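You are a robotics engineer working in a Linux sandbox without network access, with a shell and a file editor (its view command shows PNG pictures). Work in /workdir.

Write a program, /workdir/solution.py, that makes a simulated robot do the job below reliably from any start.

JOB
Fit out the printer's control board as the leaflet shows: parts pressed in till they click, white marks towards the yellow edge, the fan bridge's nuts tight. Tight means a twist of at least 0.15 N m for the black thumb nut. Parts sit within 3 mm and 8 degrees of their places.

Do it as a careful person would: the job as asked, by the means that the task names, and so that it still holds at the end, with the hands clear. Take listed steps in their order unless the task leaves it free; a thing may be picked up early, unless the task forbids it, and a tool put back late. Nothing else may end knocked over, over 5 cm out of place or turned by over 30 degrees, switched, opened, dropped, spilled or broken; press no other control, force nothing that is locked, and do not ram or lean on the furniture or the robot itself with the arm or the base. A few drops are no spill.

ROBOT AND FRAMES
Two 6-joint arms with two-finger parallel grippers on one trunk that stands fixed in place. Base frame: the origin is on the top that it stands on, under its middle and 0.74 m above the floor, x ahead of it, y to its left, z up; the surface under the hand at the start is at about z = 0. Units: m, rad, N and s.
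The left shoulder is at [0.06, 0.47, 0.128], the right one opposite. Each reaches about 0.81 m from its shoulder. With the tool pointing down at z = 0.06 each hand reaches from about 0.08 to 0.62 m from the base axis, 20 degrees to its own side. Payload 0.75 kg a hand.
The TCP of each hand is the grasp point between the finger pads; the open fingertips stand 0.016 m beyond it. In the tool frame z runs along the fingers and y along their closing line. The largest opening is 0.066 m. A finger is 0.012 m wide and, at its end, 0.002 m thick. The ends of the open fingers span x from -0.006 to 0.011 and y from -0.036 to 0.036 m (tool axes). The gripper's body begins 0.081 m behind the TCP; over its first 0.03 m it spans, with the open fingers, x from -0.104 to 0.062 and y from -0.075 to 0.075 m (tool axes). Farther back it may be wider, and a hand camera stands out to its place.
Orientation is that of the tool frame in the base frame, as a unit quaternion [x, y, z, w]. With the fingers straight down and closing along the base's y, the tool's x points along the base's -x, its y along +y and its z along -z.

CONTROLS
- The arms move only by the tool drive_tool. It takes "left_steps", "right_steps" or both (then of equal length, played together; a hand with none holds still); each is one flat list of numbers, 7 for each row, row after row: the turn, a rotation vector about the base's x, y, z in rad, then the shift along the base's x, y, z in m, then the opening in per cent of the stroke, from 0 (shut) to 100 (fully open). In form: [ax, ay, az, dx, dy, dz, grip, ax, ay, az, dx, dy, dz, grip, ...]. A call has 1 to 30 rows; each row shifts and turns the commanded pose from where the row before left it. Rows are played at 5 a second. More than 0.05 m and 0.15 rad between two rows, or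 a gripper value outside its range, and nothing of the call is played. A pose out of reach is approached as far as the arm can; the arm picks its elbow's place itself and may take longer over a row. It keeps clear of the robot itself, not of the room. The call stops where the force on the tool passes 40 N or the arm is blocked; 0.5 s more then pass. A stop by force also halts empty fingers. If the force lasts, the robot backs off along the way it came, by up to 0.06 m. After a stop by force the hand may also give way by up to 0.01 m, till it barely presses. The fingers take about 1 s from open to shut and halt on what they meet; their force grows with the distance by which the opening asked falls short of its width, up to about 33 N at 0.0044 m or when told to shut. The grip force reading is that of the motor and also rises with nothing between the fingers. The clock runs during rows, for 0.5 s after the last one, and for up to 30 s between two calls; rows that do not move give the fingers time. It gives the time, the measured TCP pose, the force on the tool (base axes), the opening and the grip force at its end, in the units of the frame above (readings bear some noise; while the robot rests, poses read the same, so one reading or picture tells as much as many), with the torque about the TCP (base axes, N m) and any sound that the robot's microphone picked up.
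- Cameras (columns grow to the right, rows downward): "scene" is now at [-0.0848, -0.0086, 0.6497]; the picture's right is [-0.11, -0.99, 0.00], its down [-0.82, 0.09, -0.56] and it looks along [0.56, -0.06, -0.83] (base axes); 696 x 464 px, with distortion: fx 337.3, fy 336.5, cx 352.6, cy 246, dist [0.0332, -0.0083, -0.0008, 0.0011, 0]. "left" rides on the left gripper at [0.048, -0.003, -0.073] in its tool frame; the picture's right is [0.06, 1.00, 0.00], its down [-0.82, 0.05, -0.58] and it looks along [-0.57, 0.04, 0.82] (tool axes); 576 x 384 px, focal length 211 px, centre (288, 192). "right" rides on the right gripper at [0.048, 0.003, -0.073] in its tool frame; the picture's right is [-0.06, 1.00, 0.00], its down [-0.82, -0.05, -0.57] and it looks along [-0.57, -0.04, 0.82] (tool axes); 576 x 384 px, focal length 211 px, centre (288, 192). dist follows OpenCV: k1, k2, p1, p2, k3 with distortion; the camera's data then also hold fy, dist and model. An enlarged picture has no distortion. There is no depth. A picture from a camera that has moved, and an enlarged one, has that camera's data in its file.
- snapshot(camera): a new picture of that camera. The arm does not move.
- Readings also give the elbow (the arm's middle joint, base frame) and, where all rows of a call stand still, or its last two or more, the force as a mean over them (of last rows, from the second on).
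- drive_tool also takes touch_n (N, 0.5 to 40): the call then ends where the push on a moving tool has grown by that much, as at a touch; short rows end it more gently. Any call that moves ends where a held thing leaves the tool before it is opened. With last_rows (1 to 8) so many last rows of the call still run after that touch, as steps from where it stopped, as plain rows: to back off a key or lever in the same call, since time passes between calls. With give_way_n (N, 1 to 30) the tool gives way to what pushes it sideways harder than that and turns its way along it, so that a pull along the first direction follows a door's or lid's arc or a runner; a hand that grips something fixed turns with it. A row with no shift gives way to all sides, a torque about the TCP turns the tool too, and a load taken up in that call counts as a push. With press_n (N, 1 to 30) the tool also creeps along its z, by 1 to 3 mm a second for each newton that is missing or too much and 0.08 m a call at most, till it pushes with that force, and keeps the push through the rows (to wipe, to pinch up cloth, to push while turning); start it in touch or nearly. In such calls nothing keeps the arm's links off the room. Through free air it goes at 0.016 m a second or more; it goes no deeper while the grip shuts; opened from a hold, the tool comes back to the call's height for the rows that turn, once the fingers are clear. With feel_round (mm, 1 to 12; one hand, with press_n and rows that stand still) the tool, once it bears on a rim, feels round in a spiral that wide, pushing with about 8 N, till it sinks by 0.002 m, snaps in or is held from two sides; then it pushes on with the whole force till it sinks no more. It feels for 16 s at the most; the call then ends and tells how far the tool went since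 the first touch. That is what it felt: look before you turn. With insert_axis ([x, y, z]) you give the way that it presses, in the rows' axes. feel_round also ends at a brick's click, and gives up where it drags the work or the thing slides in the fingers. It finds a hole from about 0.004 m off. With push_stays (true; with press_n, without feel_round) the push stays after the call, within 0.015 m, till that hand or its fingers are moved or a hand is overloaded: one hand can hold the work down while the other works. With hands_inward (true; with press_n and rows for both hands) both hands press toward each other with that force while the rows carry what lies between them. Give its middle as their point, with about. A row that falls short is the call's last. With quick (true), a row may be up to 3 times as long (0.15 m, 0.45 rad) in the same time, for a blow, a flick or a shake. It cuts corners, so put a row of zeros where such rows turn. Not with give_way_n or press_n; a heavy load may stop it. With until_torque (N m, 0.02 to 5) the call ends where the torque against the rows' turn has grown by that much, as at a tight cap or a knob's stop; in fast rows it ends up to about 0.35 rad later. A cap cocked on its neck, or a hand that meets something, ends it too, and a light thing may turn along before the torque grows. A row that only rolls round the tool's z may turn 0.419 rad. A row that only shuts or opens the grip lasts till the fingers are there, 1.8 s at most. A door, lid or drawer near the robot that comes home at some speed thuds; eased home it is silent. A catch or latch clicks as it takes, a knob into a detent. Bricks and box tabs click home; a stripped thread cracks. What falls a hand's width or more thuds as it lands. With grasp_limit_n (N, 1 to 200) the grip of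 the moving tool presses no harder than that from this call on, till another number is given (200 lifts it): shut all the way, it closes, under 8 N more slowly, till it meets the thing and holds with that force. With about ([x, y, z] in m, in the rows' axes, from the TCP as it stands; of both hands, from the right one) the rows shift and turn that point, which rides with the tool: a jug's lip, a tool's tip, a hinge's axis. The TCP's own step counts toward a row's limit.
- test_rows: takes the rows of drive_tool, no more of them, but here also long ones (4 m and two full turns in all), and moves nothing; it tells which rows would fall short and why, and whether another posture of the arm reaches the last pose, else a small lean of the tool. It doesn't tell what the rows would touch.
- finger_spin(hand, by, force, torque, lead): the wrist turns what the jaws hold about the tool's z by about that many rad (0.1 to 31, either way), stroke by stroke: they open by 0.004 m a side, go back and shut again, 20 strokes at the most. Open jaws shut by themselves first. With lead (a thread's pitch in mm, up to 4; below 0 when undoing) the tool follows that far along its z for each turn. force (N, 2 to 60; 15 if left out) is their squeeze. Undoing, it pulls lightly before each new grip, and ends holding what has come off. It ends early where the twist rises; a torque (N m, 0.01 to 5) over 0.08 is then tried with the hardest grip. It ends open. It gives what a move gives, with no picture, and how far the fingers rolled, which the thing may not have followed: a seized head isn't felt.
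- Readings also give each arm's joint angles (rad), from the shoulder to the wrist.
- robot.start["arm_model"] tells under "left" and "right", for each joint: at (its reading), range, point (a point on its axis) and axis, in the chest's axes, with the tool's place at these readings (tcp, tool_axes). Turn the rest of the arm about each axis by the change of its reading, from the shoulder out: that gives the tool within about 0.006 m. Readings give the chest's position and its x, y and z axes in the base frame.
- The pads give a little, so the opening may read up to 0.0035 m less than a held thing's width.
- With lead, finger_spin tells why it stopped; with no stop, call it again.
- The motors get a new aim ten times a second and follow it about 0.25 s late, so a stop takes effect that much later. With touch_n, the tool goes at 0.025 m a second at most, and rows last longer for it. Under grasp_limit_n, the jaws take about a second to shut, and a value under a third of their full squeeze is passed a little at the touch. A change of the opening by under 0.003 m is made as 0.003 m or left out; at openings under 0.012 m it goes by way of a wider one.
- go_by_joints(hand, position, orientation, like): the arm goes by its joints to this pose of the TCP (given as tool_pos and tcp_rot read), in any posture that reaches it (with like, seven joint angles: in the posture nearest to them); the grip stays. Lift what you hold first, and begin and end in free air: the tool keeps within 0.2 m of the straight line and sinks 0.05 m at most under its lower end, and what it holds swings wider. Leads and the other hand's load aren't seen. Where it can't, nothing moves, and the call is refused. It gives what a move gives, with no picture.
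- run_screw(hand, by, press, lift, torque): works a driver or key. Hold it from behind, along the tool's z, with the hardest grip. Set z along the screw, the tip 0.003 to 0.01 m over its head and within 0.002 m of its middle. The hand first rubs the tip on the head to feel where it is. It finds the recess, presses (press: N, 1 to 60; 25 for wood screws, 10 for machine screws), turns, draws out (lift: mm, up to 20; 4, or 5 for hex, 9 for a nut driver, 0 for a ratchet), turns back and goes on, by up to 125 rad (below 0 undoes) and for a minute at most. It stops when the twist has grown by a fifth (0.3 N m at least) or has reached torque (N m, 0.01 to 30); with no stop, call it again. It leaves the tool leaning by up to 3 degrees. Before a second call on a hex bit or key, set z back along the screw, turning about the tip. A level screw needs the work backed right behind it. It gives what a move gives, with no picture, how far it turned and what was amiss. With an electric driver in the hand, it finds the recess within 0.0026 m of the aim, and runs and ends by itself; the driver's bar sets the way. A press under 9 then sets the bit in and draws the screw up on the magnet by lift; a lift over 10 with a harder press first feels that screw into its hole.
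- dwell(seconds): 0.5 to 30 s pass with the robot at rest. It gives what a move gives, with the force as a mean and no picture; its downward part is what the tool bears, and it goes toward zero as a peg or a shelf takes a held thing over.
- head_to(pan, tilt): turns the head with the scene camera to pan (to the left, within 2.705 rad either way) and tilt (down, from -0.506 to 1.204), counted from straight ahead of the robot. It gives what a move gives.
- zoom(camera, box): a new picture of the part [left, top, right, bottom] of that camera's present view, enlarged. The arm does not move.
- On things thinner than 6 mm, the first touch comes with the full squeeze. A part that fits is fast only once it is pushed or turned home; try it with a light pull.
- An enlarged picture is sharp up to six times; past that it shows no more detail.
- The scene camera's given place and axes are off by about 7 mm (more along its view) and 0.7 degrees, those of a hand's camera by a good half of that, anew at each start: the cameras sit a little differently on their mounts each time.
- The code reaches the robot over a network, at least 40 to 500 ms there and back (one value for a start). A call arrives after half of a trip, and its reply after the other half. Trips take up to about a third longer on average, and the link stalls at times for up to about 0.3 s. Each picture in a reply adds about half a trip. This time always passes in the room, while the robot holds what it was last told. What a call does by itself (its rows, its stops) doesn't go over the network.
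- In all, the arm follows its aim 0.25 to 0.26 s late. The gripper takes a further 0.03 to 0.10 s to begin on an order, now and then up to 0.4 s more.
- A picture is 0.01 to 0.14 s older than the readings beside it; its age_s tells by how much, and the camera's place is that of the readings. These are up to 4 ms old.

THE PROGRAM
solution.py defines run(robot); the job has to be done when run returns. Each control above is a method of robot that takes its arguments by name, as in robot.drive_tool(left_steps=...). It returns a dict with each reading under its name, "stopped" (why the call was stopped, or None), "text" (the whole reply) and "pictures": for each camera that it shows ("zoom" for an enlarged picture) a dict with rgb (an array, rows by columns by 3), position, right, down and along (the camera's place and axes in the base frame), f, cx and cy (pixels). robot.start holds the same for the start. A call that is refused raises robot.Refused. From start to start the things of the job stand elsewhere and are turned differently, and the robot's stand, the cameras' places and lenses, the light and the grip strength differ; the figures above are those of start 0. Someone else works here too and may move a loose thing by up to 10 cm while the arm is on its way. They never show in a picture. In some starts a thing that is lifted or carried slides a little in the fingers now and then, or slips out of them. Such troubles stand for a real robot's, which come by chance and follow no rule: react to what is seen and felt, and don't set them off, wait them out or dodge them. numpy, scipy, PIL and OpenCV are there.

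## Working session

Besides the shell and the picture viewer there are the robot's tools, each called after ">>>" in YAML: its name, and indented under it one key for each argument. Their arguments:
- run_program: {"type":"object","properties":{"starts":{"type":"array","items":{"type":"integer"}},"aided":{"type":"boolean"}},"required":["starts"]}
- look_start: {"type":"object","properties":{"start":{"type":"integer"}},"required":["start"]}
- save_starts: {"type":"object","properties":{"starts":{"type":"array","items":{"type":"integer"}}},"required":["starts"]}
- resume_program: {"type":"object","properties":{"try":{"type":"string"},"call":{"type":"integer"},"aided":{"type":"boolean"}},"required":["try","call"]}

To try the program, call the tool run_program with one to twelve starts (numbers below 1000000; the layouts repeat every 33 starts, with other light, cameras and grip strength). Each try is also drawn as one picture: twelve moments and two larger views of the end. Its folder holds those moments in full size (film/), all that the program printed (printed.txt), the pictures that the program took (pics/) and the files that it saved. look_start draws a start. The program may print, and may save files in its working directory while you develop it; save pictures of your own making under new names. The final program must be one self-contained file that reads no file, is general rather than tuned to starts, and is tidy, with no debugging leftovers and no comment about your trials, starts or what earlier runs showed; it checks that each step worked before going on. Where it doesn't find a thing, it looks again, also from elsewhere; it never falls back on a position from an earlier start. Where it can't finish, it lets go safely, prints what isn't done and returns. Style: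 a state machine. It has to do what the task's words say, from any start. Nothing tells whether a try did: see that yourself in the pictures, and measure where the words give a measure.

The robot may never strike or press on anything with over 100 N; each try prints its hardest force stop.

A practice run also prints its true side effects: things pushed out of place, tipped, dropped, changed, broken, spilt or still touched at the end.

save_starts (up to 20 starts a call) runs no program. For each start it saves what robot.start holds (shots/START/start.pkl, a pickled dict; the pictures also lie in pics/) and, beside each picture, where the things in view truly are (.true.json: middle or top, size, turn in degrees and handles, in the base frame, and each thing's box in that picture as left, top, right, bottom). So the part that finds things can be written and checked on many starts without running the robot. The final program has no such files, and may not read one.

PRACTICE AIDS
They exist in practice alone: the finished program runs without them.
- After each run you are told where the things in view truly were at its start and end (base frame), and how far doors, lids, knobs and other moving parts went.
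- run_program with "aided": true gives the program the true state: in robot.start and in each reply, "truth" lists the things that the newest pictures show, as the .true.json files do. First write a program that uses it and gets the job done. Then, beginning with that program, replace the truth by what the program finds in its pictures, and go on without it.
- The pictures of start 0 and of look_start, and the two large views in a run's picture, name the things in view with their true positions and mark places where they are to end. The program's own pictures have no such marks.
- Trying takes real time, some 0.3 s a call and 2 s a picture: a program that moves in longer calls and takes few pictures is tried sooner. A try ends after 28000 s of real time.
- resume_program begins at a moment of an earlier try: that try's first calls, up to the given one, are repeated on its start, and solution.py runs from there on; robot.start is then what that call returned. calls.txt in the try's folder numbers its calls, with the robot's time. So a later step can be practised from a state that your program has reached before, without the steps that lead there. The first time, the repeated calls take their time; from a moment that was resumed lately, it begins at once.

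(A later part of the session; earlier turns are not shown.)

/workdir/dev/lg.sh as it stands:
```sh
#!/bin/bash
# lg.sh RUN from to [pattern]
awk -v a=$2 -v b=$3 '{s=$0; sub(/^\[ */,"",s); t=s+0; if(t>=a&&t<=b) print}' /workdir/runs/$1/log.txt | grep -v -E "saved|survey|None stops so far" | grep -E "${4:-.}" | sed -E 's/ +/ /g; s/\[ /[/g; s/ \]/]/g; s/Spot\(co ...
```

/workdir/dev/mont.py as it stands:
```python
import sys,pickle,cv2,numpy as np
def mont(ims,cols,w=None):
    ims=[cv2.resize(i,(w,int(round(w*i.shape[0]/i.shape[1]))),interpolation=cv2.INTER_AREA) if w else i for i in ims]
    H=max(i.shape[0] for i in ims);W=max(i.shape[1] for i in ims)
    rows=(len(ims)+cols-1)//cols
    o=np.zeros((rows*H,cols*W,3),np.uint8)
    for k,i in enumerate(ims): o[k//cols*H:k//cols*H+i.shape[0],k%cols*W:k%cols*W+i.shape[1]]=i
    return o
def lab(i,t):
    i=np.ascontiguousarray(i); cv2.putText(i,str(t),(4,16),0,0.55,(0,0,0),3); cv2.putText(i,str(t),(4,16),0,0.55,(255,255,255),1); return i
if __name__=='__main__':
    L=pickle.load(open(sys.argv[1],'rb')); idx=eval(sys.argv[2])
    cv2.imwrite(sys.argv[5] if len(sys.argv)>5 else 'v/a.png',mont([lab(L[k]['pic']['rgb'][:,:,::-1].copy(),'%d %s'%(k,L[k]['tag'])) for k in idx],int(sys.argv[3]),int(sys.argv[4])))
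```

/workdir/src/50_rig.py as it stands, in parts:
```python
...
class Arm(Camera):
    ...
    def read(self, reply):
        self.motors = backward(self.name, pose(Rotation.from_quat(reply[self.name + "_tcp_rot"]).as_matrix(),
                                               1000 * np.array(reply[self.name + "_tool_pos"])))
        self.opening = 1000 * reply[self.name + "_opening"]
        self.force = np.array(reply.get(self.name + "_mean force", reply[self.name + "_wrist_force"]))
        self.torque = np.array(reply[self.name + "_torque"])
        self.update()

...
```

>>> run_program:
  starts: [49,51,52,54,55,58,59,60]
  aided: true

```text
start 49: the program ran to its end; ended at 2274 s after 1443 calls; force stops 2, the hardest at 40 N; side effects: none; picture: runs/039_start49/film.png
truly, at the start (base frame, m): fan bridge middle [0.435, 0.295, 0.016], turned -90.0 degrees; blue driver module middle [0.366, 0.241, 0.016], turned 170.0 degrees; blue driver module middle [0.324, 0.29, 0.016], turned 18.0 degrees; gold driver module middle [0.308, 0.417, 0.016], turned -4.0 degrees; gold driver module middle [0.326, 0.252, 0.016], turned 158.0 degrees; red driver module middle [0.353, 0.347, 0.016], turned -85.0 degrees; processor module middle [0.522, 0.375, 0.007], turned -80.0 degrees; wireless module middle [0.385, 0.416, 0.015], turned -69.0 degrees; plug-in relay middle [0.083, 0.337, 0.008], turned -109.0 degrees; plug-in relay middle [0.21, 0.308, 0.016], turned -43.0 degrees; red fuse middle [0.317, -0.076, 0.011], turned 172.0 degrees; blue fuse middle [0.342, -0.371, 0.003], turned 16.0 degrees; yellow fuse middle [0.147, -0.125, 0.003], turned -163.0 degrees; green terminal block middle [0.139, -0.191, 0.007], turned -147.0 degrees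; green terminal block middle [0.37, -0.231, 0.015], turned -59.0 degrees; orange terminal block middle [0.284, -0.178, 0.015], turned 29.0 degrees
truly, at the end (base frame, m): fan bridge middle [0.376, 0.053, 0.103], turned -89.0 degrees; blue driver module middle [0.376, 0.084, 0.076], turned -89.0 degrees; blue driver module middle [0.375, 0.116, 0.076], turned -89.0 degrees; gold driver module middle [0.377, 0.02, 0.076], turned -88.0 degrees; gold driver module middle [0.376, 0.052, 0.076], turned -89.0 degrees; red driver module middle [0.378, -0.012, 0.076], turned -88.0 degrees; processor module middle [0.331, 0.099, 0.071], turned -89.0 degrees; wireless module middle [0.333, 0.048, 0.071], turned -89.0 degrees; plug-in relay middle [0.334, -0.03, 0.08], turned 92.0 degrees; plug-in relay middle [0.334, 0.007, 0.08], turned -88.0 degrees; red fuse middle [0.286, 0.14, 0.074], turned -89.0 degrees; blue fuse middle [0.286, 0.118, 0.074], turned -89.0 degrees; yellow fuse middle [0.287, 0.096, 0.074], turned -89.0 degrees; green terminal block middle [0.289, 0.037, 0.075], turned -89.0 degrees; green terminal block middle [0.288, 0.066, 0.075], turned -88.0 degrees; orange terminal block middle [0.291, -0.034, 0.075], turned -88.0 degrees
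pick: the blue driver is not where it was
pick: the processor is not as it was
pick: the processor is not as it was
put_down: the red fuse had to be set down
hand_over: stopped in row 23 (right hand): the held thing left the tool; the commanded pose is now the measured one
inspect: the orange terminal block has slipped out
put_down: the thumb nut had to be set down

start 51: the program ran to its end; ended at 1829 s after 1202 calls; force stops 0; side effects: none; picture: runs/039_start51/film.png
truly, at the start (base frame, m): fan bridge middle [0.435, 0.245, 0.016], turned -90.0 degrees; blue driver module middle [0.324, 0.298, 0.016], turned 73.0 degrees; blue driver module middle [0.293, 0.158, 0.016], turned -135.0 degrees; gold driver module middle [0.342, 0.251, 0.016], turned 66.0 degrees; gold driver module middle [0.508, 0.267, 0.011], turned -29.0 degrees; red driver module middle [0.376, 0.363, 0.016], turned -45.0 degrees; processor module middle [0.316, 0.353, 0.015], turned -88.0 degrees; wireless module middle [0.516, 0.224, 0.007], turned -110.0 degrees; plug-in relay middle [0.125, 0.328, 0.008], turned -9.0 degrees; plug-in relay middle [0.201, 0.194, 0.016], turned -177.0 degrees; red fuse middle [0.324, -0.169, 0.011], turned -179.0 degrees; blue fuse middle [0.167, -0.128, 0.003], turned -103.0 degrees; yellow fuse middle [0.212, -0.424, 0.003], turned -175.0 degrees; green terminal block middle [0.206, -0.194, 0.015], turned -126.0 degrees; green terminal block middle [0.203, -0.354, 0.015], turned 133.0 degrees; orange terminal block middle [0.092, -0.181, 0.007], turned -11.0 degrees
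truly, at the end (base frame, m): fan bridge middle [0.38, -0.001, 0.103], turned 90.0 degrees; blue driver module middle [0.381, 0.062, 0.076], turned -90.0 degrees; blue driver module middle [0.38, 0.03, 0.076], turned -90.0 degrees; gold driver module middle [0.38, -0.002, 0.076], turned -90.0 degrees; gold driver module middle [0.38, -0.034, 0.076], turned -90.0 degrees; red driver module middle [0.38, -0.066, 0.076], turned -90.0 degrees; processor module middle [0.337, 0.047, 0.071], turned -90.0 degrees; wireless module middle [0.336, -0.004, 0.071], turned -90.0 degrees; plug-in relay middle [0.336, -0.046, 0.08], turned 90.0 degrees; plug-in relay middle [0.336, -0.083, 0.08], turned -90.0 degrees; red fuse middle [0.293, 0.089, 0.074], turned 89.0 degrees; blue fuse middle [0.292, 0.067, 0.074], turned 90.0 degrees; yellow fuse middle [0.292, 0.045, 0.074], turned 90.0 degrees; green terminal block middle [0.292, -0.014, 0.075], turned -90.0 degrees; green terminal block middle [0.293, 0.015, 0.075], turned -90.0 degrees; orange terminal block middle [0.292, -0.085, 0.075], turned -90.0 degrees
hand_over: the wireless module is not as it was
put_down: the thumb nut had to be set down

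start 52: the program ran to its end; ended at 1211 s after 691 calls; force stops 0; side effects: none; picture: runs/039_start52/film.png
truly, at the start (base frame, m): fan bridge middle [0.46, 0.231, 0.016], turned 103.0 degrees; blue driver module middle [0.387, 0.312, 0.016], turned 55.0 degrees; blue driver module middle [0.386, 0.19, 0.016], turned -55.0 degrees; gold driver module middle [0.337, 0.186, 0.016], turned -17.0 degrees; gold driver module middle [0.305, 0.228, 0.016], turned -140.0 degrees; red driver module middle [0.328, 0.082, 0.016], turned -7.0 degrees; processor module middle [0.341, 0.338, 0.009], turned -33.0 degrees; wireless module middle [0.353, 0.135, 0.015], turned 42.0 degrees; plug-in relay middle [0.26, 0.363, 0.008], turned 98.0 degrees; plug-in relay middle [0.19, 0.232, 0.015], turned -81.0 degrees; red fuse middle [0.305, -0.458, 0.003], turned -87.0 degrees; blue fuse middle [0.283, -0.423, 0.008], turned -90.0 degrees; yellow fuse middle [0.25, -0.322, 0.011], turned -61.0 degrees; green terminal block middle [0.201, -0.348, 0.015], turned -61.0 degrees; green terminal block middle [0.329, -0.349, 0.015], turned 49.0 degrees; orange terminal block middle [0.17, -0.25, 0.007], turned 105.0 degrees
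truly, at the end (base frame, m): fan bridge middle [0.46, 0.231, 0.016], turned 103.0 degrees; blue driver module middle [0.382, -0.018, 0.076], turned -90.0 degrees; blue driver module middle [0.382, 0.014, 0.075], turned -90.0 degrees; gold driver module middle [0.405, -0.127, 0.019], turned -179.0 degrees; gold driver module middle [0.382, -0.05, 0.076], turned -90.0 degrees; red driver module middle [0.328, 0.082, 0.016], turned -7.0 degrees; processor module middle [0.341, 0.338, 0.009], turned -33.0 degrees; wireless module middle [0.353, 0.135, 0.015], turned 42.0 degrees; plug-in relay middle [0.26, 0.363, 0.008], turned 98.0 degrees; plug-in relay middle [0.19, 0.232, 0.014], turned -84.0 degrees; red fuse middle [0.305, -0.458, 0.003], turned -87.0 degrees; blue fuse middle [0.283, -0.424, 0.008], turned -90.0 degrees; yellow fuse middle [0.25, -0.322, 0.011], turned -61.0 degrees; green terminal block middle [0.201, -0.348, 0.015], turned -61.0 degrees; green terminal block middle [0.329, -0.349, 0.015], turned 49.0 degrees; orange terminal block middle [0.17, -0.25, 0.007], turned 105.0 degrees
hand_over: stopped in row 19 (left hand): the held thing left the tool; the commanded pose is now the measured one
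inspect: the gold driver has slipped out
insert: stopped in row 3 (right hand): the held thing left the tool; the commanded pose is now the measured one
inspect: the gold driver has slipped out
pick: the gold driver was missed
find: no gold driver is to be found
pick: the gold driver is not where it was
pick: the gold driver cannot be taken as it seems to lie
Not done: gold driver, red driver, processor, wireless module, stick, relay, relay, red fuse, blue fuse, yellow fuse, green terminal block, green terminal block, orange terminal block, orange terminal block, fan bridge, thumb nut, thumb nut

start 54: the program ran to its end; ended at 1938 s after 1265 calls; force stops 1, the hardest at 40 N; side effects: none; picture: runs/039_start54/film.png
truly, at the start (base frame, m): fan bridge middle [0.449, 0.33, 0.016], turned -87.0 degrees; blue driver module middle [0.377, 0.368, 0.016], turned -10.0 degrees; blue driver module middle [0.335, 0.306, 0.016], turned 174.0 degrees; gold driver module middle [0.294, 0.167, 0.016], turned 33.0 degrees; gold driver module middle [0.327, 0.187, 0.016], turned -170.0 degrees; red driver module middle [0.374, 0.223, 0.016], turned -14.0 degrees; processor module middle [0.33, 0.352, 0.015], turned 140.0 degrees; wireless module middle [0.32, 0.24, 0.015], turned -161.0 degrees; plug-in relay middle [0.211, 0.419, 0.008], turned 109.0 degrees; plug-in relay middle [0.142, 0.147, 0.008], turned 161.0 degrees; red fuse middle [0.347, -0.238, 0.011], turned 150.0 degrees; blue fuse middle [0.221, -0.273, 0.011], turned 149.0 degrees; yellow fuse middle [0.343, -0.348, 0.011], turned -66.0 degrees; green terminal block middle [0.123, -0.14, 0.007], turned 32.0 degrees; green terminal block middle [0.283, -0.344, 0.015],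 turned 155.0 degrees; orange terminal block middle [0.291, -0.179, 0.015], turned 160.0 degrees
truly, at the end (base frame, m): fan bridge middle [0.378, 0.0, 0.103], turned 90.0 degrees; blue driver module middle [0.378, 0.063, 0.076], turned -90.0 degrees; blue driver module middle [0.378, 0.031, 0.076], turned -90.0 degrees; gold driver module middle [0.378, -0.001, 0.076], turned -89.0 degrees; gold driver module middle [0.378, -0.033, 0.076], turned -90.0 degrees; red driver module middle [0.378, -0.065, 0.076], turned -90.0 degrees; processor module middle [0.335, 0.048, 0.071], turned -90.0 degrees; wireless module middle [0.334, -0.003, 0.071], turned -90.0 degrees; plug-in relay middle [0.334, -0.044, 0.08], turned 89.0 degrees; plug-in relay middle [0.334, -0.081, 0.08], turned -90.0 degrees; red fuse middle [0.29, 0.09, 0.074], turned 90.0 degrees; blue fuse middle [0.291, 0.068, 0.074], turned 89.0 degrees; yellow fuse middle [0.29, 0.046, 0.074], turned -90.0 degrees; green terminal block middle [0.29, 0.016, 0.075], turned -90.0 degrees; green terminal block middle [0.29, -0.013, 0.075], turned -90.0 degrees; orange terminal block middle [0.29, -0.084, 0.075], turned -90.0 degrees
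hand_over: the yellow fuse is not as it was
pick: stopped in row 3 (right hand): the force on the tool passed its limit at 40 N (the readings are from after the stop); the commanded pose is now the measured one
hand_over: the other hand does not see the thumb nut
put_down: the thumb nut had to be set down

start 55: the program ran to its end; ended at 2263 s after 1187 calls; force stops 1, the hardest at 40 N; side effects: none; picture: runs/039_start55/film.png
truly, at the start (base frame, m): fan bridge middle [0.435, 0.195, 0.016], turned -90.0 degrees; blue driver module middle [0.34, 0.326, 0.013], turned 88.0 degrees; blue driver module middle [0.383, 0.225, 0.016], turned 91.0 degrees; gold driver module middle [0.378, 0.271, 0.016], turned 52.0 degrees; gold driver module middle [0.36, 0.145, 0.02], turned -90.0 degrees; red driver module middle [0.36, 0.1, 0.02], turned -90.0 degrees; processor module middle [0.312, 0.232, 0.015], turned 132.0 degrees; wireless module middle [0.3, 0.175, 0.015], turned -90.0 degrees; plug-in relay middle [0.216, 0.356, 0.008], turned -87.0 degrees; plug-in relay middle [0.279, 0.101, 0.016], turned -143.0 degrees; red fuse middle [0.203, -0.392, 0.011], turned -112.0 degrees; blue fuse middle [0.275, -0.236, 0.011], turned -116.0 degrees; yellow fuse middle [0.203, -0.206, 0.011], turned 124.0 degrees; green terminal block middle [0.181, -0.454, 0.007], turned -58.0 degrees; green terminal block middle [0.107, -0.343, 0.007], turned 43.0 degrees; orange terminal block middle [0.055, -0.225, 0.007], turned -33.0 degrees
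truly, at the end (base frame, m): fan bridge middle [0.38, -0.049, 0.103], turned 88.0 degrees; blue driver module middle [0.382, 0.014, 0.076], turned -92.0 degrees; blue driver module middle [0.381, -0.018, 0.076], turned -91.0 degrees; gold driver module middle [0.379, -0.082, 0.076], turned -92.0 degrees; gold driver module middle [0.38, -0.05, 0.076], turned -93.0 degrees; red driver module middle [0.378, -0.114, 0.076], turned -91.0 degrees; processor module middle [0.338, 0.0, 0.071], turned -92.0 degrees; wireless module middle [0.336, -0.051, 0.072], turned -92.0 degrees; plug-in relay middle [0.335, -0.093, 0.08], turned 88.0 degrees; plug-in relay middle [0.334, -0.13, 0.08], turned 89.0 degrees; red fuse middle [0.295, 0.043, 0.074], turned -92.0 degrees; blue fuse middle [0.294, 0.021, 0.074], turned -92.0 degrees; yellow fuse middle [0.293, -0.001, 0.074], turned -91.0 degrees; green terminal block middle [0.292, -0.06, 0.075], turned -92.0 degrees; green terminal block middle [0.293, -0.031, 0.075], turned -92.0 degrees; orange terminal block middle [0.29, -0.131, 0.075], turned -92.0 degrees
pick: the wireless module is not where it was
put_down: the thumb nut had to be set down

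start 58: the program ran to its end; ended at 2569 s after 1464 calls; force stops 1, the hardest at 47 N; side effects: none; picture: runs/039_start58/film.png
truly, at the start (base frame, m): fan bridge middle [0.435, 0.095, 0.016], turned -90.0 degrees; blue driver module middle [0.374, 0.074, 0.016], turned -167.0 degrees; blue driver module middle [0.36, 0.135, 0.02], turned -90.0 degrees; gold driver module middle [0.319, 0.074, 0.016], turned 139.0 degrees; gold driver module middle [0.338, 0.239, 0.009], turned 96.0 degrees; red driver module middle [0.36, 0.0, 0.02], turned -90.0 degrees; processor module middle [0.498, 0.108, 0.007], turned 95.0 degrees; wireless module middle [0.323, 0.032, 0.015], turned -175.0 degrees; plug-in relay middle [0.222, 0.222, 0.016], turned 11.0 degrees; plug-in relay middle [0.216, 0.087, 0.016], turned 42.0 degrees; red fuse middle [0.214, -0.452, 0.011], turned 131.0 degrees; blue fuse middle [0.225, -0.515, 0.011], turned -86.0 degrees; yellow fuse middle [0.31, -0.589, 0.003], turned -58.0 degrees; green terminal block middle [0.206, -0.348, 0.015], turned -87.0 degrees; green terminal block middle [0.205, -0.573, 0.007], turned -154.0 degrees; orange terminal block middle [0.364, -0.511, 0.015], turned -45.0 degrees
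truly, at the end (base frame, m): fan bridge middle [0.469, 0.1, 0.016], turned -88.0 degrees; blue driver module middle [0.381, -0.088, 0.076], turned -91.0 degrees; blue driver module middle [0.38, -0.12, 0.076], turned -91.0 degrees; gold driver module middle [0.379, -0.152, 0.076], turned -91.0 degrees; gold driver module middle [0.379, -0.184, 0.076], turned -91.0 degrees; red driver module middle [0.378, -0.216, 0.076], turned -92.0 degrees; processor module middle [0.337, -0.104, 0.071], turned -91.0 degrees; wireless module middle [0.335, -0.154, 0.071], turned -91.0 degrees; plug-in relay middle [0.334, -0.195, 0.08], turned 89.0 degrees; plug-in relay middle [0.333, -0.232, 0.08], turned -91.0 degrees; red fuse middle [0.293, -0.06, 0.074], turned 89.0 degrees; blue fuse middle [0.293, -0.082, 0.074], turned -91.0 degrees; yellow fuse middle [0.292, -0.104, 0.074], turned 88.0 degrees; green terminal block middle [0.291, -0.163, 0.075], turned -91.0 degrees; green terminal block middle [0.292, -0.134, 0.075], turned -90.0 degrees; orange terminal block middle [0.29, -0.234, 0.075], turned -91.0 degrees
check: the blue driver does not sit home
put_down: the processor had to be set down
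hand_over: stopped in row 18 (left hand): the held thing left the tool; the commanded pose is now the measured one
inspect: the blue fuse has slipped out
hand_over: the green terminal block is not as it was
pick: the fan bridge was missed
pick: the fan bridge was missed
pick: the fan bridge was missed
pick: the fan bridge is not as it was
pick: the fan bridge was missed
pick: the fan bridge was missed
pick: the fan bridge was missed
pick: the fan bridge was missed
pick: the fan bridge was missed
pick: the fan bridge was missed
pick: the fan bridge was missed
pick: the fan bridge was missed
pick: the fan bridge was missed
pick: the fan bridge was missed
Not done: fan bridge, thumb nut, thumb nut

start 59: the program ran to its end; ended at 1927 s after 1134 calls; force stops 0; side effects: none; picture: runs/039_start59/film.png
truly, at the start (base frame, m): fan bridge middle [0.435, 0.245, 0.016], turned -90.0 degrees; blue driver module middle [0.36, 0.33, 0.02], turned -90.0 degrees; blue driver module middle [0.304, 0.335, 0.016], turned 21.0 degrees; gold driver module middle [0.356, 0.181, 0.016], turned -128.0 degrees; gold driver module middle [0.313, 0.146, 0.016], turned 28.0 degrees; red driver module middle [0.301, 0.27, 0.016], turned -122.0 degrees; processor module middle [0.496, 0.307, 0.007], turned -92.0 degrees; wireless module middle [0.363, 0.276, 0.015], turned 35.0 degrees; plug-in relay middle [0.253, 0.404, 0.008], turned -12.0 degrees; plug-in relay middle [0.177, 0.173, 0.008], turned -124.0 degrees; red fuse middle [0.366, -0.358, 0.011], turned 5.0 degrees; blue fuse middle [0.067, -0.304, 0.003], turned -126.0 degrees; yellow fuse middle [0.347, -0.401, 0.003], turned 170.0 degrees; green terminal block middle [0.224, -0.261, 0.015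], turned -144.0 degrees; green terminal block middle [0.033, -0.211, 0.007], turned 157.0 degrees; orange terminal block middle [0.115, -0.207, 0.007], turned -75.0 degrees
truly, at the end (base frame, m): fan bridge middle [0.435, 0.245, 0.016], turned -90.0 degrees; blue driver module middle [0.36, 0.33, 0.02], turned -90.0 degrees; blue driver module middle [0.311, 0.336, 0.016], turned 0.0 degrees; gold driver module middle [0.356, 0.181, 0.016], turned -128.0 degrees; gold driver module middle [0.313, 0.146, 0.016], turned 28.0 degrees; red driver module middle [0.301, 0.27, 0.016], turned -122.0 degrees; processor module middle [0.496, 0.307, 0.007], turned -92.0 degrees; wireless module middle [0.363, 0.276, 0.015], turned 35.0 degrees; plug-in relay middle [0.253, 0.404, 0.008], turned -12.0 degrees; plug-in relay middle [0.177, 0.173, 0.008], turned -124.0 degrees; red fuse middle [0.366, -0.358, 0.011], turned 5.0 degrees; blue fuse middle [0.067, -0.304, 0.003], turned -126.0 degrees; yellow fuse middle [0.347, -0.401, 0.003], turned 170.0 degrees; green terminal block middle [0.224, -0.261, 0.015], turned -144.0 degrees; green terminal block middle [0.033, -0.211, 0.007], turned 157.0 degrees; orange terminal block middle [0.115, -0.207, 0.007], turned -75.0 degrees
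prepare: the left camera does not find the board
pick: the blue driver is not where it was
pick: the blue driver is not where it was
pick: the blue driver is not as it was
pick: the blue driver is not where it was
pick: the blue driver was missed
pick: the blue driver is not where it was
pick: the blue driver is not where it was
pick: the blue driver was missed
pick: the blue driver is not as it was
pick: the blue driver is not where it was
pick: the blue driver was missed
pick: the blue driver is not where it was
pick: the blue driver is not as it was
pick: the blue driver was missed
Not done: blue driver, blue driver, gold driver, gold driver, red driver, processor, wireless module, stick, relay, relay, red fuse, blue fuse, yellow fuse, green terminal block, green terminal block, orange terminal block, orange terminal block, fan bridge, thumb nut, thumb nut

start 60: the program ran to its end; ended at 1952 s after 1277 calls; force stops 0; side effects: none; picture: runs/039_start60/film.png
truly, at the start (base frame, m): fan bridge middle [0.435, 0.145, 0.016], turned -90.0 degrees; blue driver module middle [0.301, 0.148, 0.016], turned 31.0 degrees; blue driver module middle [0.387, 0.26, 0.016], turned 87.0 degrees; gold driver module middle [0.348, 0.226, 0.016], turned -14.0 degrees; gold driver module middle [0.335, 0.29, 0.011], turned 78.0 degrees; red driver module middle [0.314, 0.089, 0.016], turned 97.0 degrees; processor module middle [0.514, 0.227, 0.007], turned 92.0 degrees; wireless module middle [0.309, 0.054, 0.015], turned 170.0 degrees; plug-in relay middle [0.177, 0.312, 0.008], turned 138.0 degrees; plug-in relay middle [0.226, 0.134, 0.016], turned 24.0 degrees; red fuse middle [0.335, -0.34, 0.011], turned -60.0 degrees; blue fuse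 middle [0.342, -0.411, 0.011], turned -129.0 degrees; yellow fuse middle [0.175, -0.291, 0.003], turned 45.0 degrees; green terminal block middle [0.314, -0.443, 0.015], turned 81.0 degrees; green terminal block middle [0.324, -0.532, 0.007], turned -130.0 degrees; orange terminal block middle [0.229, -0.441, 0.015], turned 105.0 degrees
truly, at the end (base frame, m): fan bridge middle [0.378, -0.098, 0.103], turned -89.0 degrees; blue driver module middle [0.377, -0.066, 0.076], turned -89.0 degrees; blue driver module middle [0.377, -0.034, 0.076], turned -89.0 degrees; gold driver module middle [0.378, -0.098, 0.076], turned -89.0 degrees; gold driver module middle [0.379, -0.13, 0.076], turned -89.0 degrees; red driver module middle [0.38, -0.162, 0.076], turned -89.0 degrees; processor module middle [0.333, -0.052, 0.072], turned -89.0 degrees; wireless module middle [0.335, -0.103, 0.072], turned -88.0 degrees; plug-in relay middle [0.336, -0.18, 0.08], turned 92.0 degrees; plug-in relay middle [0.336, -0.143, 0.08], turned -90.0 degrees; red fuse middle [0.288, -0.011, 0.074], turned 91.0 degrees; blue fuse middle [0.289, -0.033, 0.074], turned 91.0 degrees; yellow fuse middle [0.289, -0.055, 0.074], turned 90.0 degrees; green terminal block middle [0.291, -0.114, 0.075], turned -88.0 degrees; green terminal block middle [0.29, -0.085, 0.075], turned -88.0 degrees; orange terminal block middle [0.292, -0.148, 0.075], turned -89.0 degrees
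hand_over: the processor is not as it was
```

```bash
cd /workdir; for s in 49 51 52 54 55 58 59 60; do grep -E "END" runs/039_start$s/log.txt; done; W=200 dev/lg.sh 039_start59 0 330 | head -90; cat src/55_calibration.py
```

```text
[2274 #1442] END clicks 17 todo 0 cpu 78 mem 362
[1829 #1201] END clicks 17 todo 0 cpu 69 mem 372
[1211 #690] END clicks 3 todo 17 cpu 85 mem 294
[1938 #1264] END clicks 17 todo 0 cpu 72 mem 467
[2261 #1186] END clicks 17 todo 0 cpu 68 mem 432
[2569 #1463] END clicks 17 todo 3 cpu 107 mem 356
[1926 #1133] END clicks 0 todo 20 cpu 269 mem 340
[1952 #1276] END clicks 17 todo 0 cpu 76 mem 410
[0 #0] STATE prepare blue driver cpu 0
[54 #30] TROUBLE the left camera does not find the board
[54 #30] STATE recover blue driver cpu 3
[54 #30] STATE locate_bridge blue driver cpu 3
[64 #41] bridge 'black', ([417.35, 211.57, 10.]), area=1230.0) e 0.46 c 1.00 [444.38 217.58 34.27]
[64 #41] STATE begin_part blue driver cpu 5
[64 #41] STATE find blue driver cpu 5
[64 #41] examine 'blue', ([56.81, -301.12, 10.]), area=279.0)
[73 #45] locate blue driver e 0.26 c 0.90 seen 166 score 146 [35.56 -290.39 -1.16] tilt 17
[73 #45] locate processor e 0.35 c 0.65 seen 186 score 100 [37.86 -295.24 3.93] tilt 119
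[73 #45] locate blue fuse e 0.77 c 0.99 seen 116 score 425 [43.64 -296.03 11.2] tilt 93
[73 #45] examine 'blue', ([295.63, 334.41, 10.]), area=325.0)
[83 #49] locate blue driver e 0.83 c 0.95 seen 411 score 1280 [306.73 307.73 35.72] tilt 95
[83 #49] locate processor e 0.39 c 0.75 seen 160 score 77 [304.87 298.76 21.57] tilt 93
[83 #49] locate blue fuse e 0.47 c 0.97 seen 112 score 352 [299.87 322.91 54.45] tilt 97
[88 #52] locate blue driver e 0.82 c 0.97 seen 331 score 974 [301.63 313.93 24.42] tilt 95
[88 #52] locate processor e 0.36 c 0.67 seen 237 score 136 [299.48 312.67 20.] tilt 101
[88 #52] locate blue fuse e 0.39 c 0.98 seen 116 score 314 [313.85 320.43 37.64] tilt 77
[88 #52] examine 'blue', ([352.17, 333.01, 10.]), area=545.0)
[91 #55] locate blue driver e 0.64 c 0.99 seen 264 score 756 [355.47 316.26 29.55] tilt 1
[91 #55] locate processor e 0.36 c 0.64 seen 111 score 60 [355.59 313.57 23.88] tilt 114
[91 #55] locate blue fuse e 0.31 c 0.96 seen 109 score 286 [363.51 328.98 43.68] tilt 63
[95 #58] locate blue driver e 0.63 c 0.97 seen 275 score 736 [359.39 322.3 25.9] tilt 1
[95 #58] locate processor e 0.37 c 0.66 seen 114 score 83 [361.14 319.22 28.12] tilt 114
[95 #58] locate blue fuse e 0.35 c 0.98 seen 114 score 308 [366.43 310.02 38.46] tilt 49
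[99 #61] locate blue driver e 0.64 c 0.97 seen 270 score 788 [355.62 324.01 30.41] tilt 2
[99 #61] locate processor e 0.25 c 0.73 seen 214 score 73 [356.55 324. 27.28] tilt 81
[99 #61] locate blue fuse e 0.36 c 0.96 seen 95 score 269 [346.46 312.04 50.62] tilt 27
[107 #64] locate blue driver e 0.67 c 0.98 seen 322 score 993 [374.74 304.5 43.93] tilt 2
[107 #64] locate processor e 0.23 c 0.71 seen 131 score 32 [400.74 280.27 17.91] tilt 107
[107 #64] locate blue fuse e 0.33 c 0.98 seen 131 score 263 [370.58 313.63 56.18] tilt 169
[107 #64] examine 'blue', ([475.34, 302.93, 10.]), area=626.0)
[110 #67] locate blue driver e 0.26 c 0.10 seen 128 score -134 [478.99 325.34 3.65] tilt 19
[110 #67] locate processor e 0.28 c 0.37 seen 126 score -125 [479.69 327.1 5.29] tilt 85
[110 #67] locate blue fuse e 0.42 c 0.13 seen 39 score -23 [485.39 323.71 10.05] tilt 119
[116 #70] locate blue driver e 0.34 c 0.76 seen 163 score 114 [500.48 291.86 30.6] tilt 42
[116 #70] locate processor e 0.62 c 0.93 seen 365 score 851 [486.87 298.71 4.22] tilt 0
[116 #70] locate blue fuse e 0.45 c 0.68 seen 108 score 50 [485.39 295.7 6.8] tilt 97
[122 #73] locate blue driver e 0.36 c 0.63 seen 142 score 84 [467.89 276.68 25.08] tilt 33
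[122 #73] locate processor e 0.38 c 0.94 seen 410 score 506 [477.7 282.07 6.48] tilt 12
[122 #73] locate blue fuse e 0.41 c 0.74 seen 105 score 109 [455.14 277.51 39.08] tilt 31
[134 #79] locate blue driver e 0.35 c 0.71 seen 127 score 218 [509.88 268. 48.6] tilt 17
[134 #79] locate processor e 0.54 c 0.90 seen 228 score 580 [513.05 296.43 15.7] tilt 3
[134 #79] locate blue fuse e 0.47 c 0.90 seen 111 score 248 [511.71 284.69 22.28] tilt 118
[146 #90] look around [448.61 88.86 6.99]
[146 #90] examine 'blue', ([400.89, 13.14, 10.]), area=24.0)
[154 #93] look around [450.08 -91.14 7.49]
[162 #96] look around [322.96 167.84 7.]
[162 #96] examine 'blue', ([328.54, 310.46, 10.]), area=231.0)
[165 #99] locate blue driver e 0.46 c 0.93 seen 370 score 404 [334.39 311.77 3.19] tilt 88
[165 #99] locate processor e 0.34 c 0.78 seen 207 score 132 [336.98 308.16 12.12] tilt 127
[165 #99] locate blue fuse e 0.41 c 0.99 seen 104 score 219 [348.99 308.26 21.13] tilt 73
[169 #102] locate blue driver e 0.69 c 0.91 seen 466 score 987 [329.23 309.25 23.31] tilt 93
[169 #102] locate processor e 0.28 c 0.59 seen 313 score -15 [337.02 311.43 9.73] tilt 86
[169 #102] locate blue fuse e 0.35 c 0.97 seen 113 score 200 [343.23 313.31 18.68] tilt 107
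[176 #105] locate blue driver e 0.56 c 0.80 seen 348 score 462 [313.6 345.32 25.33] tilt 100
[176 #105] locate processor e 0.48 c 0.66 seen 106 score 64 [308.98 348.78 34.83] tilt 107
[176 #105] locate blue fuse e 0.29 c 0.95 seen 102 score 177 [321.3 352.43 39.25] tilt 58
[185 #109] locate blue driver e 0.71 c 0.93 seen 458 score 909 [303.84 297.67 31.04] tilt 95
[185 #109] locate processor e 0.28 c 0.70 seen 95 score 11 [310.28 292.94 14.7] tilt 77
[185 #109] locate blue fuse e 0.27 c 0.88 seen 58 score 77 [310.17 299.65 23.86] tilt 59
[191 #112] locate blue driver e 0.77 c 0.97 seen 341 score 990 [310.69 311.89 26.27] tilt 95
[191 #112] locate processor e 0.25 c 0.72 seen 179 score 66 [310.22 311.44 24.5] tilt 95
[191 #112] locate blue fuse e 0.26 c 0.99 seen 109 score 294 [327.93 334.85 44.95] tilt 70
[191 #112] examine 'blue', ([514.33, 283.85, 10.]), area=436.0)
[195 #115] locate blue driver e 0.33 c 0.68 seen 124 score 50 [491.32 293.22 21.32] tilt 38
[195 #115] locate processor e 0.59 c 0.90 seen 346 score 642 [484.37 295.29 5.81] tilt 0
[195 #115] locate blue fuse e 0.48 c 0.69 seen 95 score 59 [488.71 295.86 17.87] tilt 82
[199 #118] locate blue driver e 0.22 c 0.60 seen 193 score -43 [484.56 290.63 31.92] tilt 55
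[199 #118] locate processor e 0.64 c 0.92 seen 295 score 863 [490.2 279.49 14.69] tilt 2
[199 #118] locate blue fuse e 0.40 c 0.68 seen 113 score 37 [489.97 276.91 17.1] tilt 81
[204 #121] locate blue driver e 0.50 c 0.56 seen 132 score 99 [504.69 270.19 25.77] tilt 41
[204 #121] locate processor e 0.57 c 0.92 seen 434 score 817 [516.11 277.87 9.98] tilt 2
[204 #121] locate blue fuse e 0.42 c 0.71 seen 83 score 44 [507.43 274.25 15.25] tilt 144
[210 #124] locate blue driver e 0.27 c 0.70 seen 197 score 119 [512.78 284.99 24.49] tilt 47
[210 #124] locate processor e 0.68 c 0.93 seen 262 score 792 [514.16 302.95 6.86] tilt 1
[210 #124] locate blue fuse e 0.41 c 0.85 seen 98 score 228 [513.53 279.36 29.31] tilt 119
[213 #127] locate blue driver e 0.30 c 0.67 seen 244 score 89 [512.75 295.02 26.56] tilt 37
[213 #127] locate processor e 0.59 c 0.93 seen 295 score 748 [509.37 307.49 4.96] tilt 1
[213 #127] locate blue fuse e 0.30 c 0.86 seen 97 score 145 [513.16 288. 27.81] tilt 109
[222 #130] look around [325.74 -172.15 7.94]
[222 #130] examine 'blue', ([383.03, 45.45, 71.]), area=29.0)
[231 #134] locate blue driver e 0.43 c 0.61 seen 254 score 109 [378.94 22.5 65.87] tilt 140
[231 #134] locate processor e 0.24 c 0.43 seen 109 score -96 [384.21 31.99 82.1] tilt 87
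[231 #134] locate blue fuse e 0.44 c 0.85 seen 113 score 155 [380.36 45.15 88.8] tilt 53
[236 #137] locate blue driver e 0.47 c 0.55 seen 110 score 83 [378.6 32.83 80.18] tilt 36
[236 #137] locate processor e 0.30 c 0.37 seen 137 score -75 [382.84 32.9 77.91] tilt 60
[236 #137] locate blue fuse e 0.86 c 0.99 seen 65 score 183 [387.71 26.22 69.72] tilt 147
[247 #140] look around [324.47 -1.98 70.47]
[247 #140] examine 'blue', ([445.33, 255.13, 10.]), area=143.0)
# ---------------------------------------------------------------------------------------------
# Calibration
# ---------------------------------------------------------------------------------------------

JOINT_PLAY = np.array([1, 1, 1.2, 2.5, 2.5, 3]) / 1000  # rad by which a joint may stand off its calibrated reading


class Calibration:
    """Kalman filter for the board's pose, the cameras' mounts and the offsets of the arms' joints."""

    def __init__(self, rig, board):
        self.rig, self.board = rig, board
        doubts = {"board": [0.002, 0.002, 0.05, 15, 15, 3], "scene": [0.012] * 3 + [8] * 3, "sag": [0, .002, .003, .02, .02, .02]}
        for arm in rig.arms:
            doubts[arm.name], doubts[arm.name + " joints"] = [0.007] * 3 + [3] * 3, [0.025, 0.02, 0.025, 0.05, 0.05, 0.05]
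        self.slots = {name: slice(6 * k, 6 * k + 6) for k, name in enumerate(doubts)}
        self.covariance = np.diag(np.ravel(list(doubts.values())) ** 2)

    def model(self, camera, point, joints=None):
        """How the board seems to move at a point, for errors in the unknowns; and the covariance from joint play."""
        H, noise, eye = np.zeros((6, len(self.covariance))), np.diag([1e-4] * 3 + [0.05] * 3) ** 2, camera.pose
        if camera is not self.rig.scene:
            joints = camera.joints if joints is None else joints
            effects, eye = joint_effects(camera.name, joints, point), forward(camera.name, joints) @ camera.mount
            H[:, self.slots[camera.name + " joints"]] = -effects
            H[:, self.slots["sag"]] = -effects * gravity_loads(camera.name, joints)
            noise = noise + (effects * JOINT_PLAY ** 2) @ effects.T
        H[:, self.slots[camera.name]] = -lever(point - eye[:3, 3]) @ twice(eye)
        H[:, self.slots["board"]] = lever(point - self.board[:3, 3])
        return H, noise

    def spread(self, camera, pivot):
        """Doubt about where the camera will see the board, in the board's axes."""
        H, noise = self.model(camera, carry(self.board, pivot))
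        axes = twice(self.board)
        return np.linalg.cholesky(axes.T @ (H @ self.covariance @ H.T + noise) @ axes)

    def gain(self, arm, joints):
        """How much a look at the board from this posture would tell."""
        H, noise = self.model(arm, self.board[:3, 3], joints)
        return np.linalg.slogdet(np.eye(6) + H @ self.covariance @ H.T @ np.linalg.inv(noise + np.diag([4e-6] * 3 + [0.1] * 3)))[1]

    def see_board(self, camera, fit, pivot):
        total = np.zeros(len(self.covariance))
        for _ in range(3):
            H, noise = self.model(camera, carry(self.board, pivot))
            noise = noise + twice(self.board) @ fit.covariance @ twice(self.board).T
            K = self.covariance @ H.T @ np.linalg.inv(H @ self.covariance @ H.T + noise)
            step = K @ (gap(self.board, camera.pose @ fit.pose, pivot) + H @ total) - total
            total += step
            self.apply(step)
        self.covariance -= K @ H @ self.covariance

    def see_fingers(self, arm, fit):
        expected = inverse(arm.mount)
        H = np.zeros((6, len(self.covariance)))
        H[:, self.slots[arm.name]] = -lever(carry(expected, TIP))
        noise = twice(expected) @ (fit.covariance + np.diag([0.008] * 3 + [0.15] * 3) ** 2) @ twice(expected).T
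        K = self.covariance @ H.T @ np.linalg.inv(H @ self.covariance @ H.T + noise)
        self.apply(K @ gap(expected, fit.pose, TIP))
        self.covariance -= K @ H @ self.covariance

    def allow_board_shift(self, distance):
        self.covariance[self.slots["board"], self.slots["board"]] += np.diag([0, 0, distance / 150, distance, distance, 0]) ** 2

    def apply(self, step):
        self.board = nudge(step[self.slots["board"]], self.board[:3, 3]) @ self.board
        for camera in self.rig.arms + [self.rig.scene]:
            camera.mount = camera.mount @ nudge(step[self.slots[camera.name]], np.zeros(3))
        SAG[:] += step[self.slots["sag"]]
        for arm in self.rig.arms:
            arm.offsets += step[self.slots[arm.name + " joints"]]
            arm.update()
```

```bash
cd /workdir && ls runs/039_start59/pics | head -40; cat > /tmp/t.py <<'EOF'
exec(open('/workdir/dev/lib.py').read())
fs=sorted(glob.glob('/workdir/runs/039_start59/pics/*.png'))[:20]
ims=[lab(cv2.imread(f),f.split('/')[-1]) for f in fs]
cv2.imwrite('/workdir/v/a.png',mont(ims,5,380))
EOF
python3 /tmp/t.py
```

```text
000_left.json
000_left.png
000_right.json
000_right.png
000_scene.json
000_scene.png
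004_scene.json
004_scene.png
005_zoom.json
005_zoom.png
006_scene.json
006_scene.png
008_left.json
008_left.png
009_zoom.json
009_zoom.png
012_zoom.json
012_zoom.png
014_zoom.json
014_zoom.png
017_zoom.json
017_zoom.png
020_zoom.json
020_zoom.png
023_zoom.json
023_zoom.png
025_zoom.json
025_zoom.png
027_zoom.json
027_zoom.png
030_zoom.json
030_zoom.png
032_zoom.json
032_zoom.png
035_zoom.json
035_zoom.png
037_zoom.json
037_zoom.png
040_zoom.json
040_zoom.png
```

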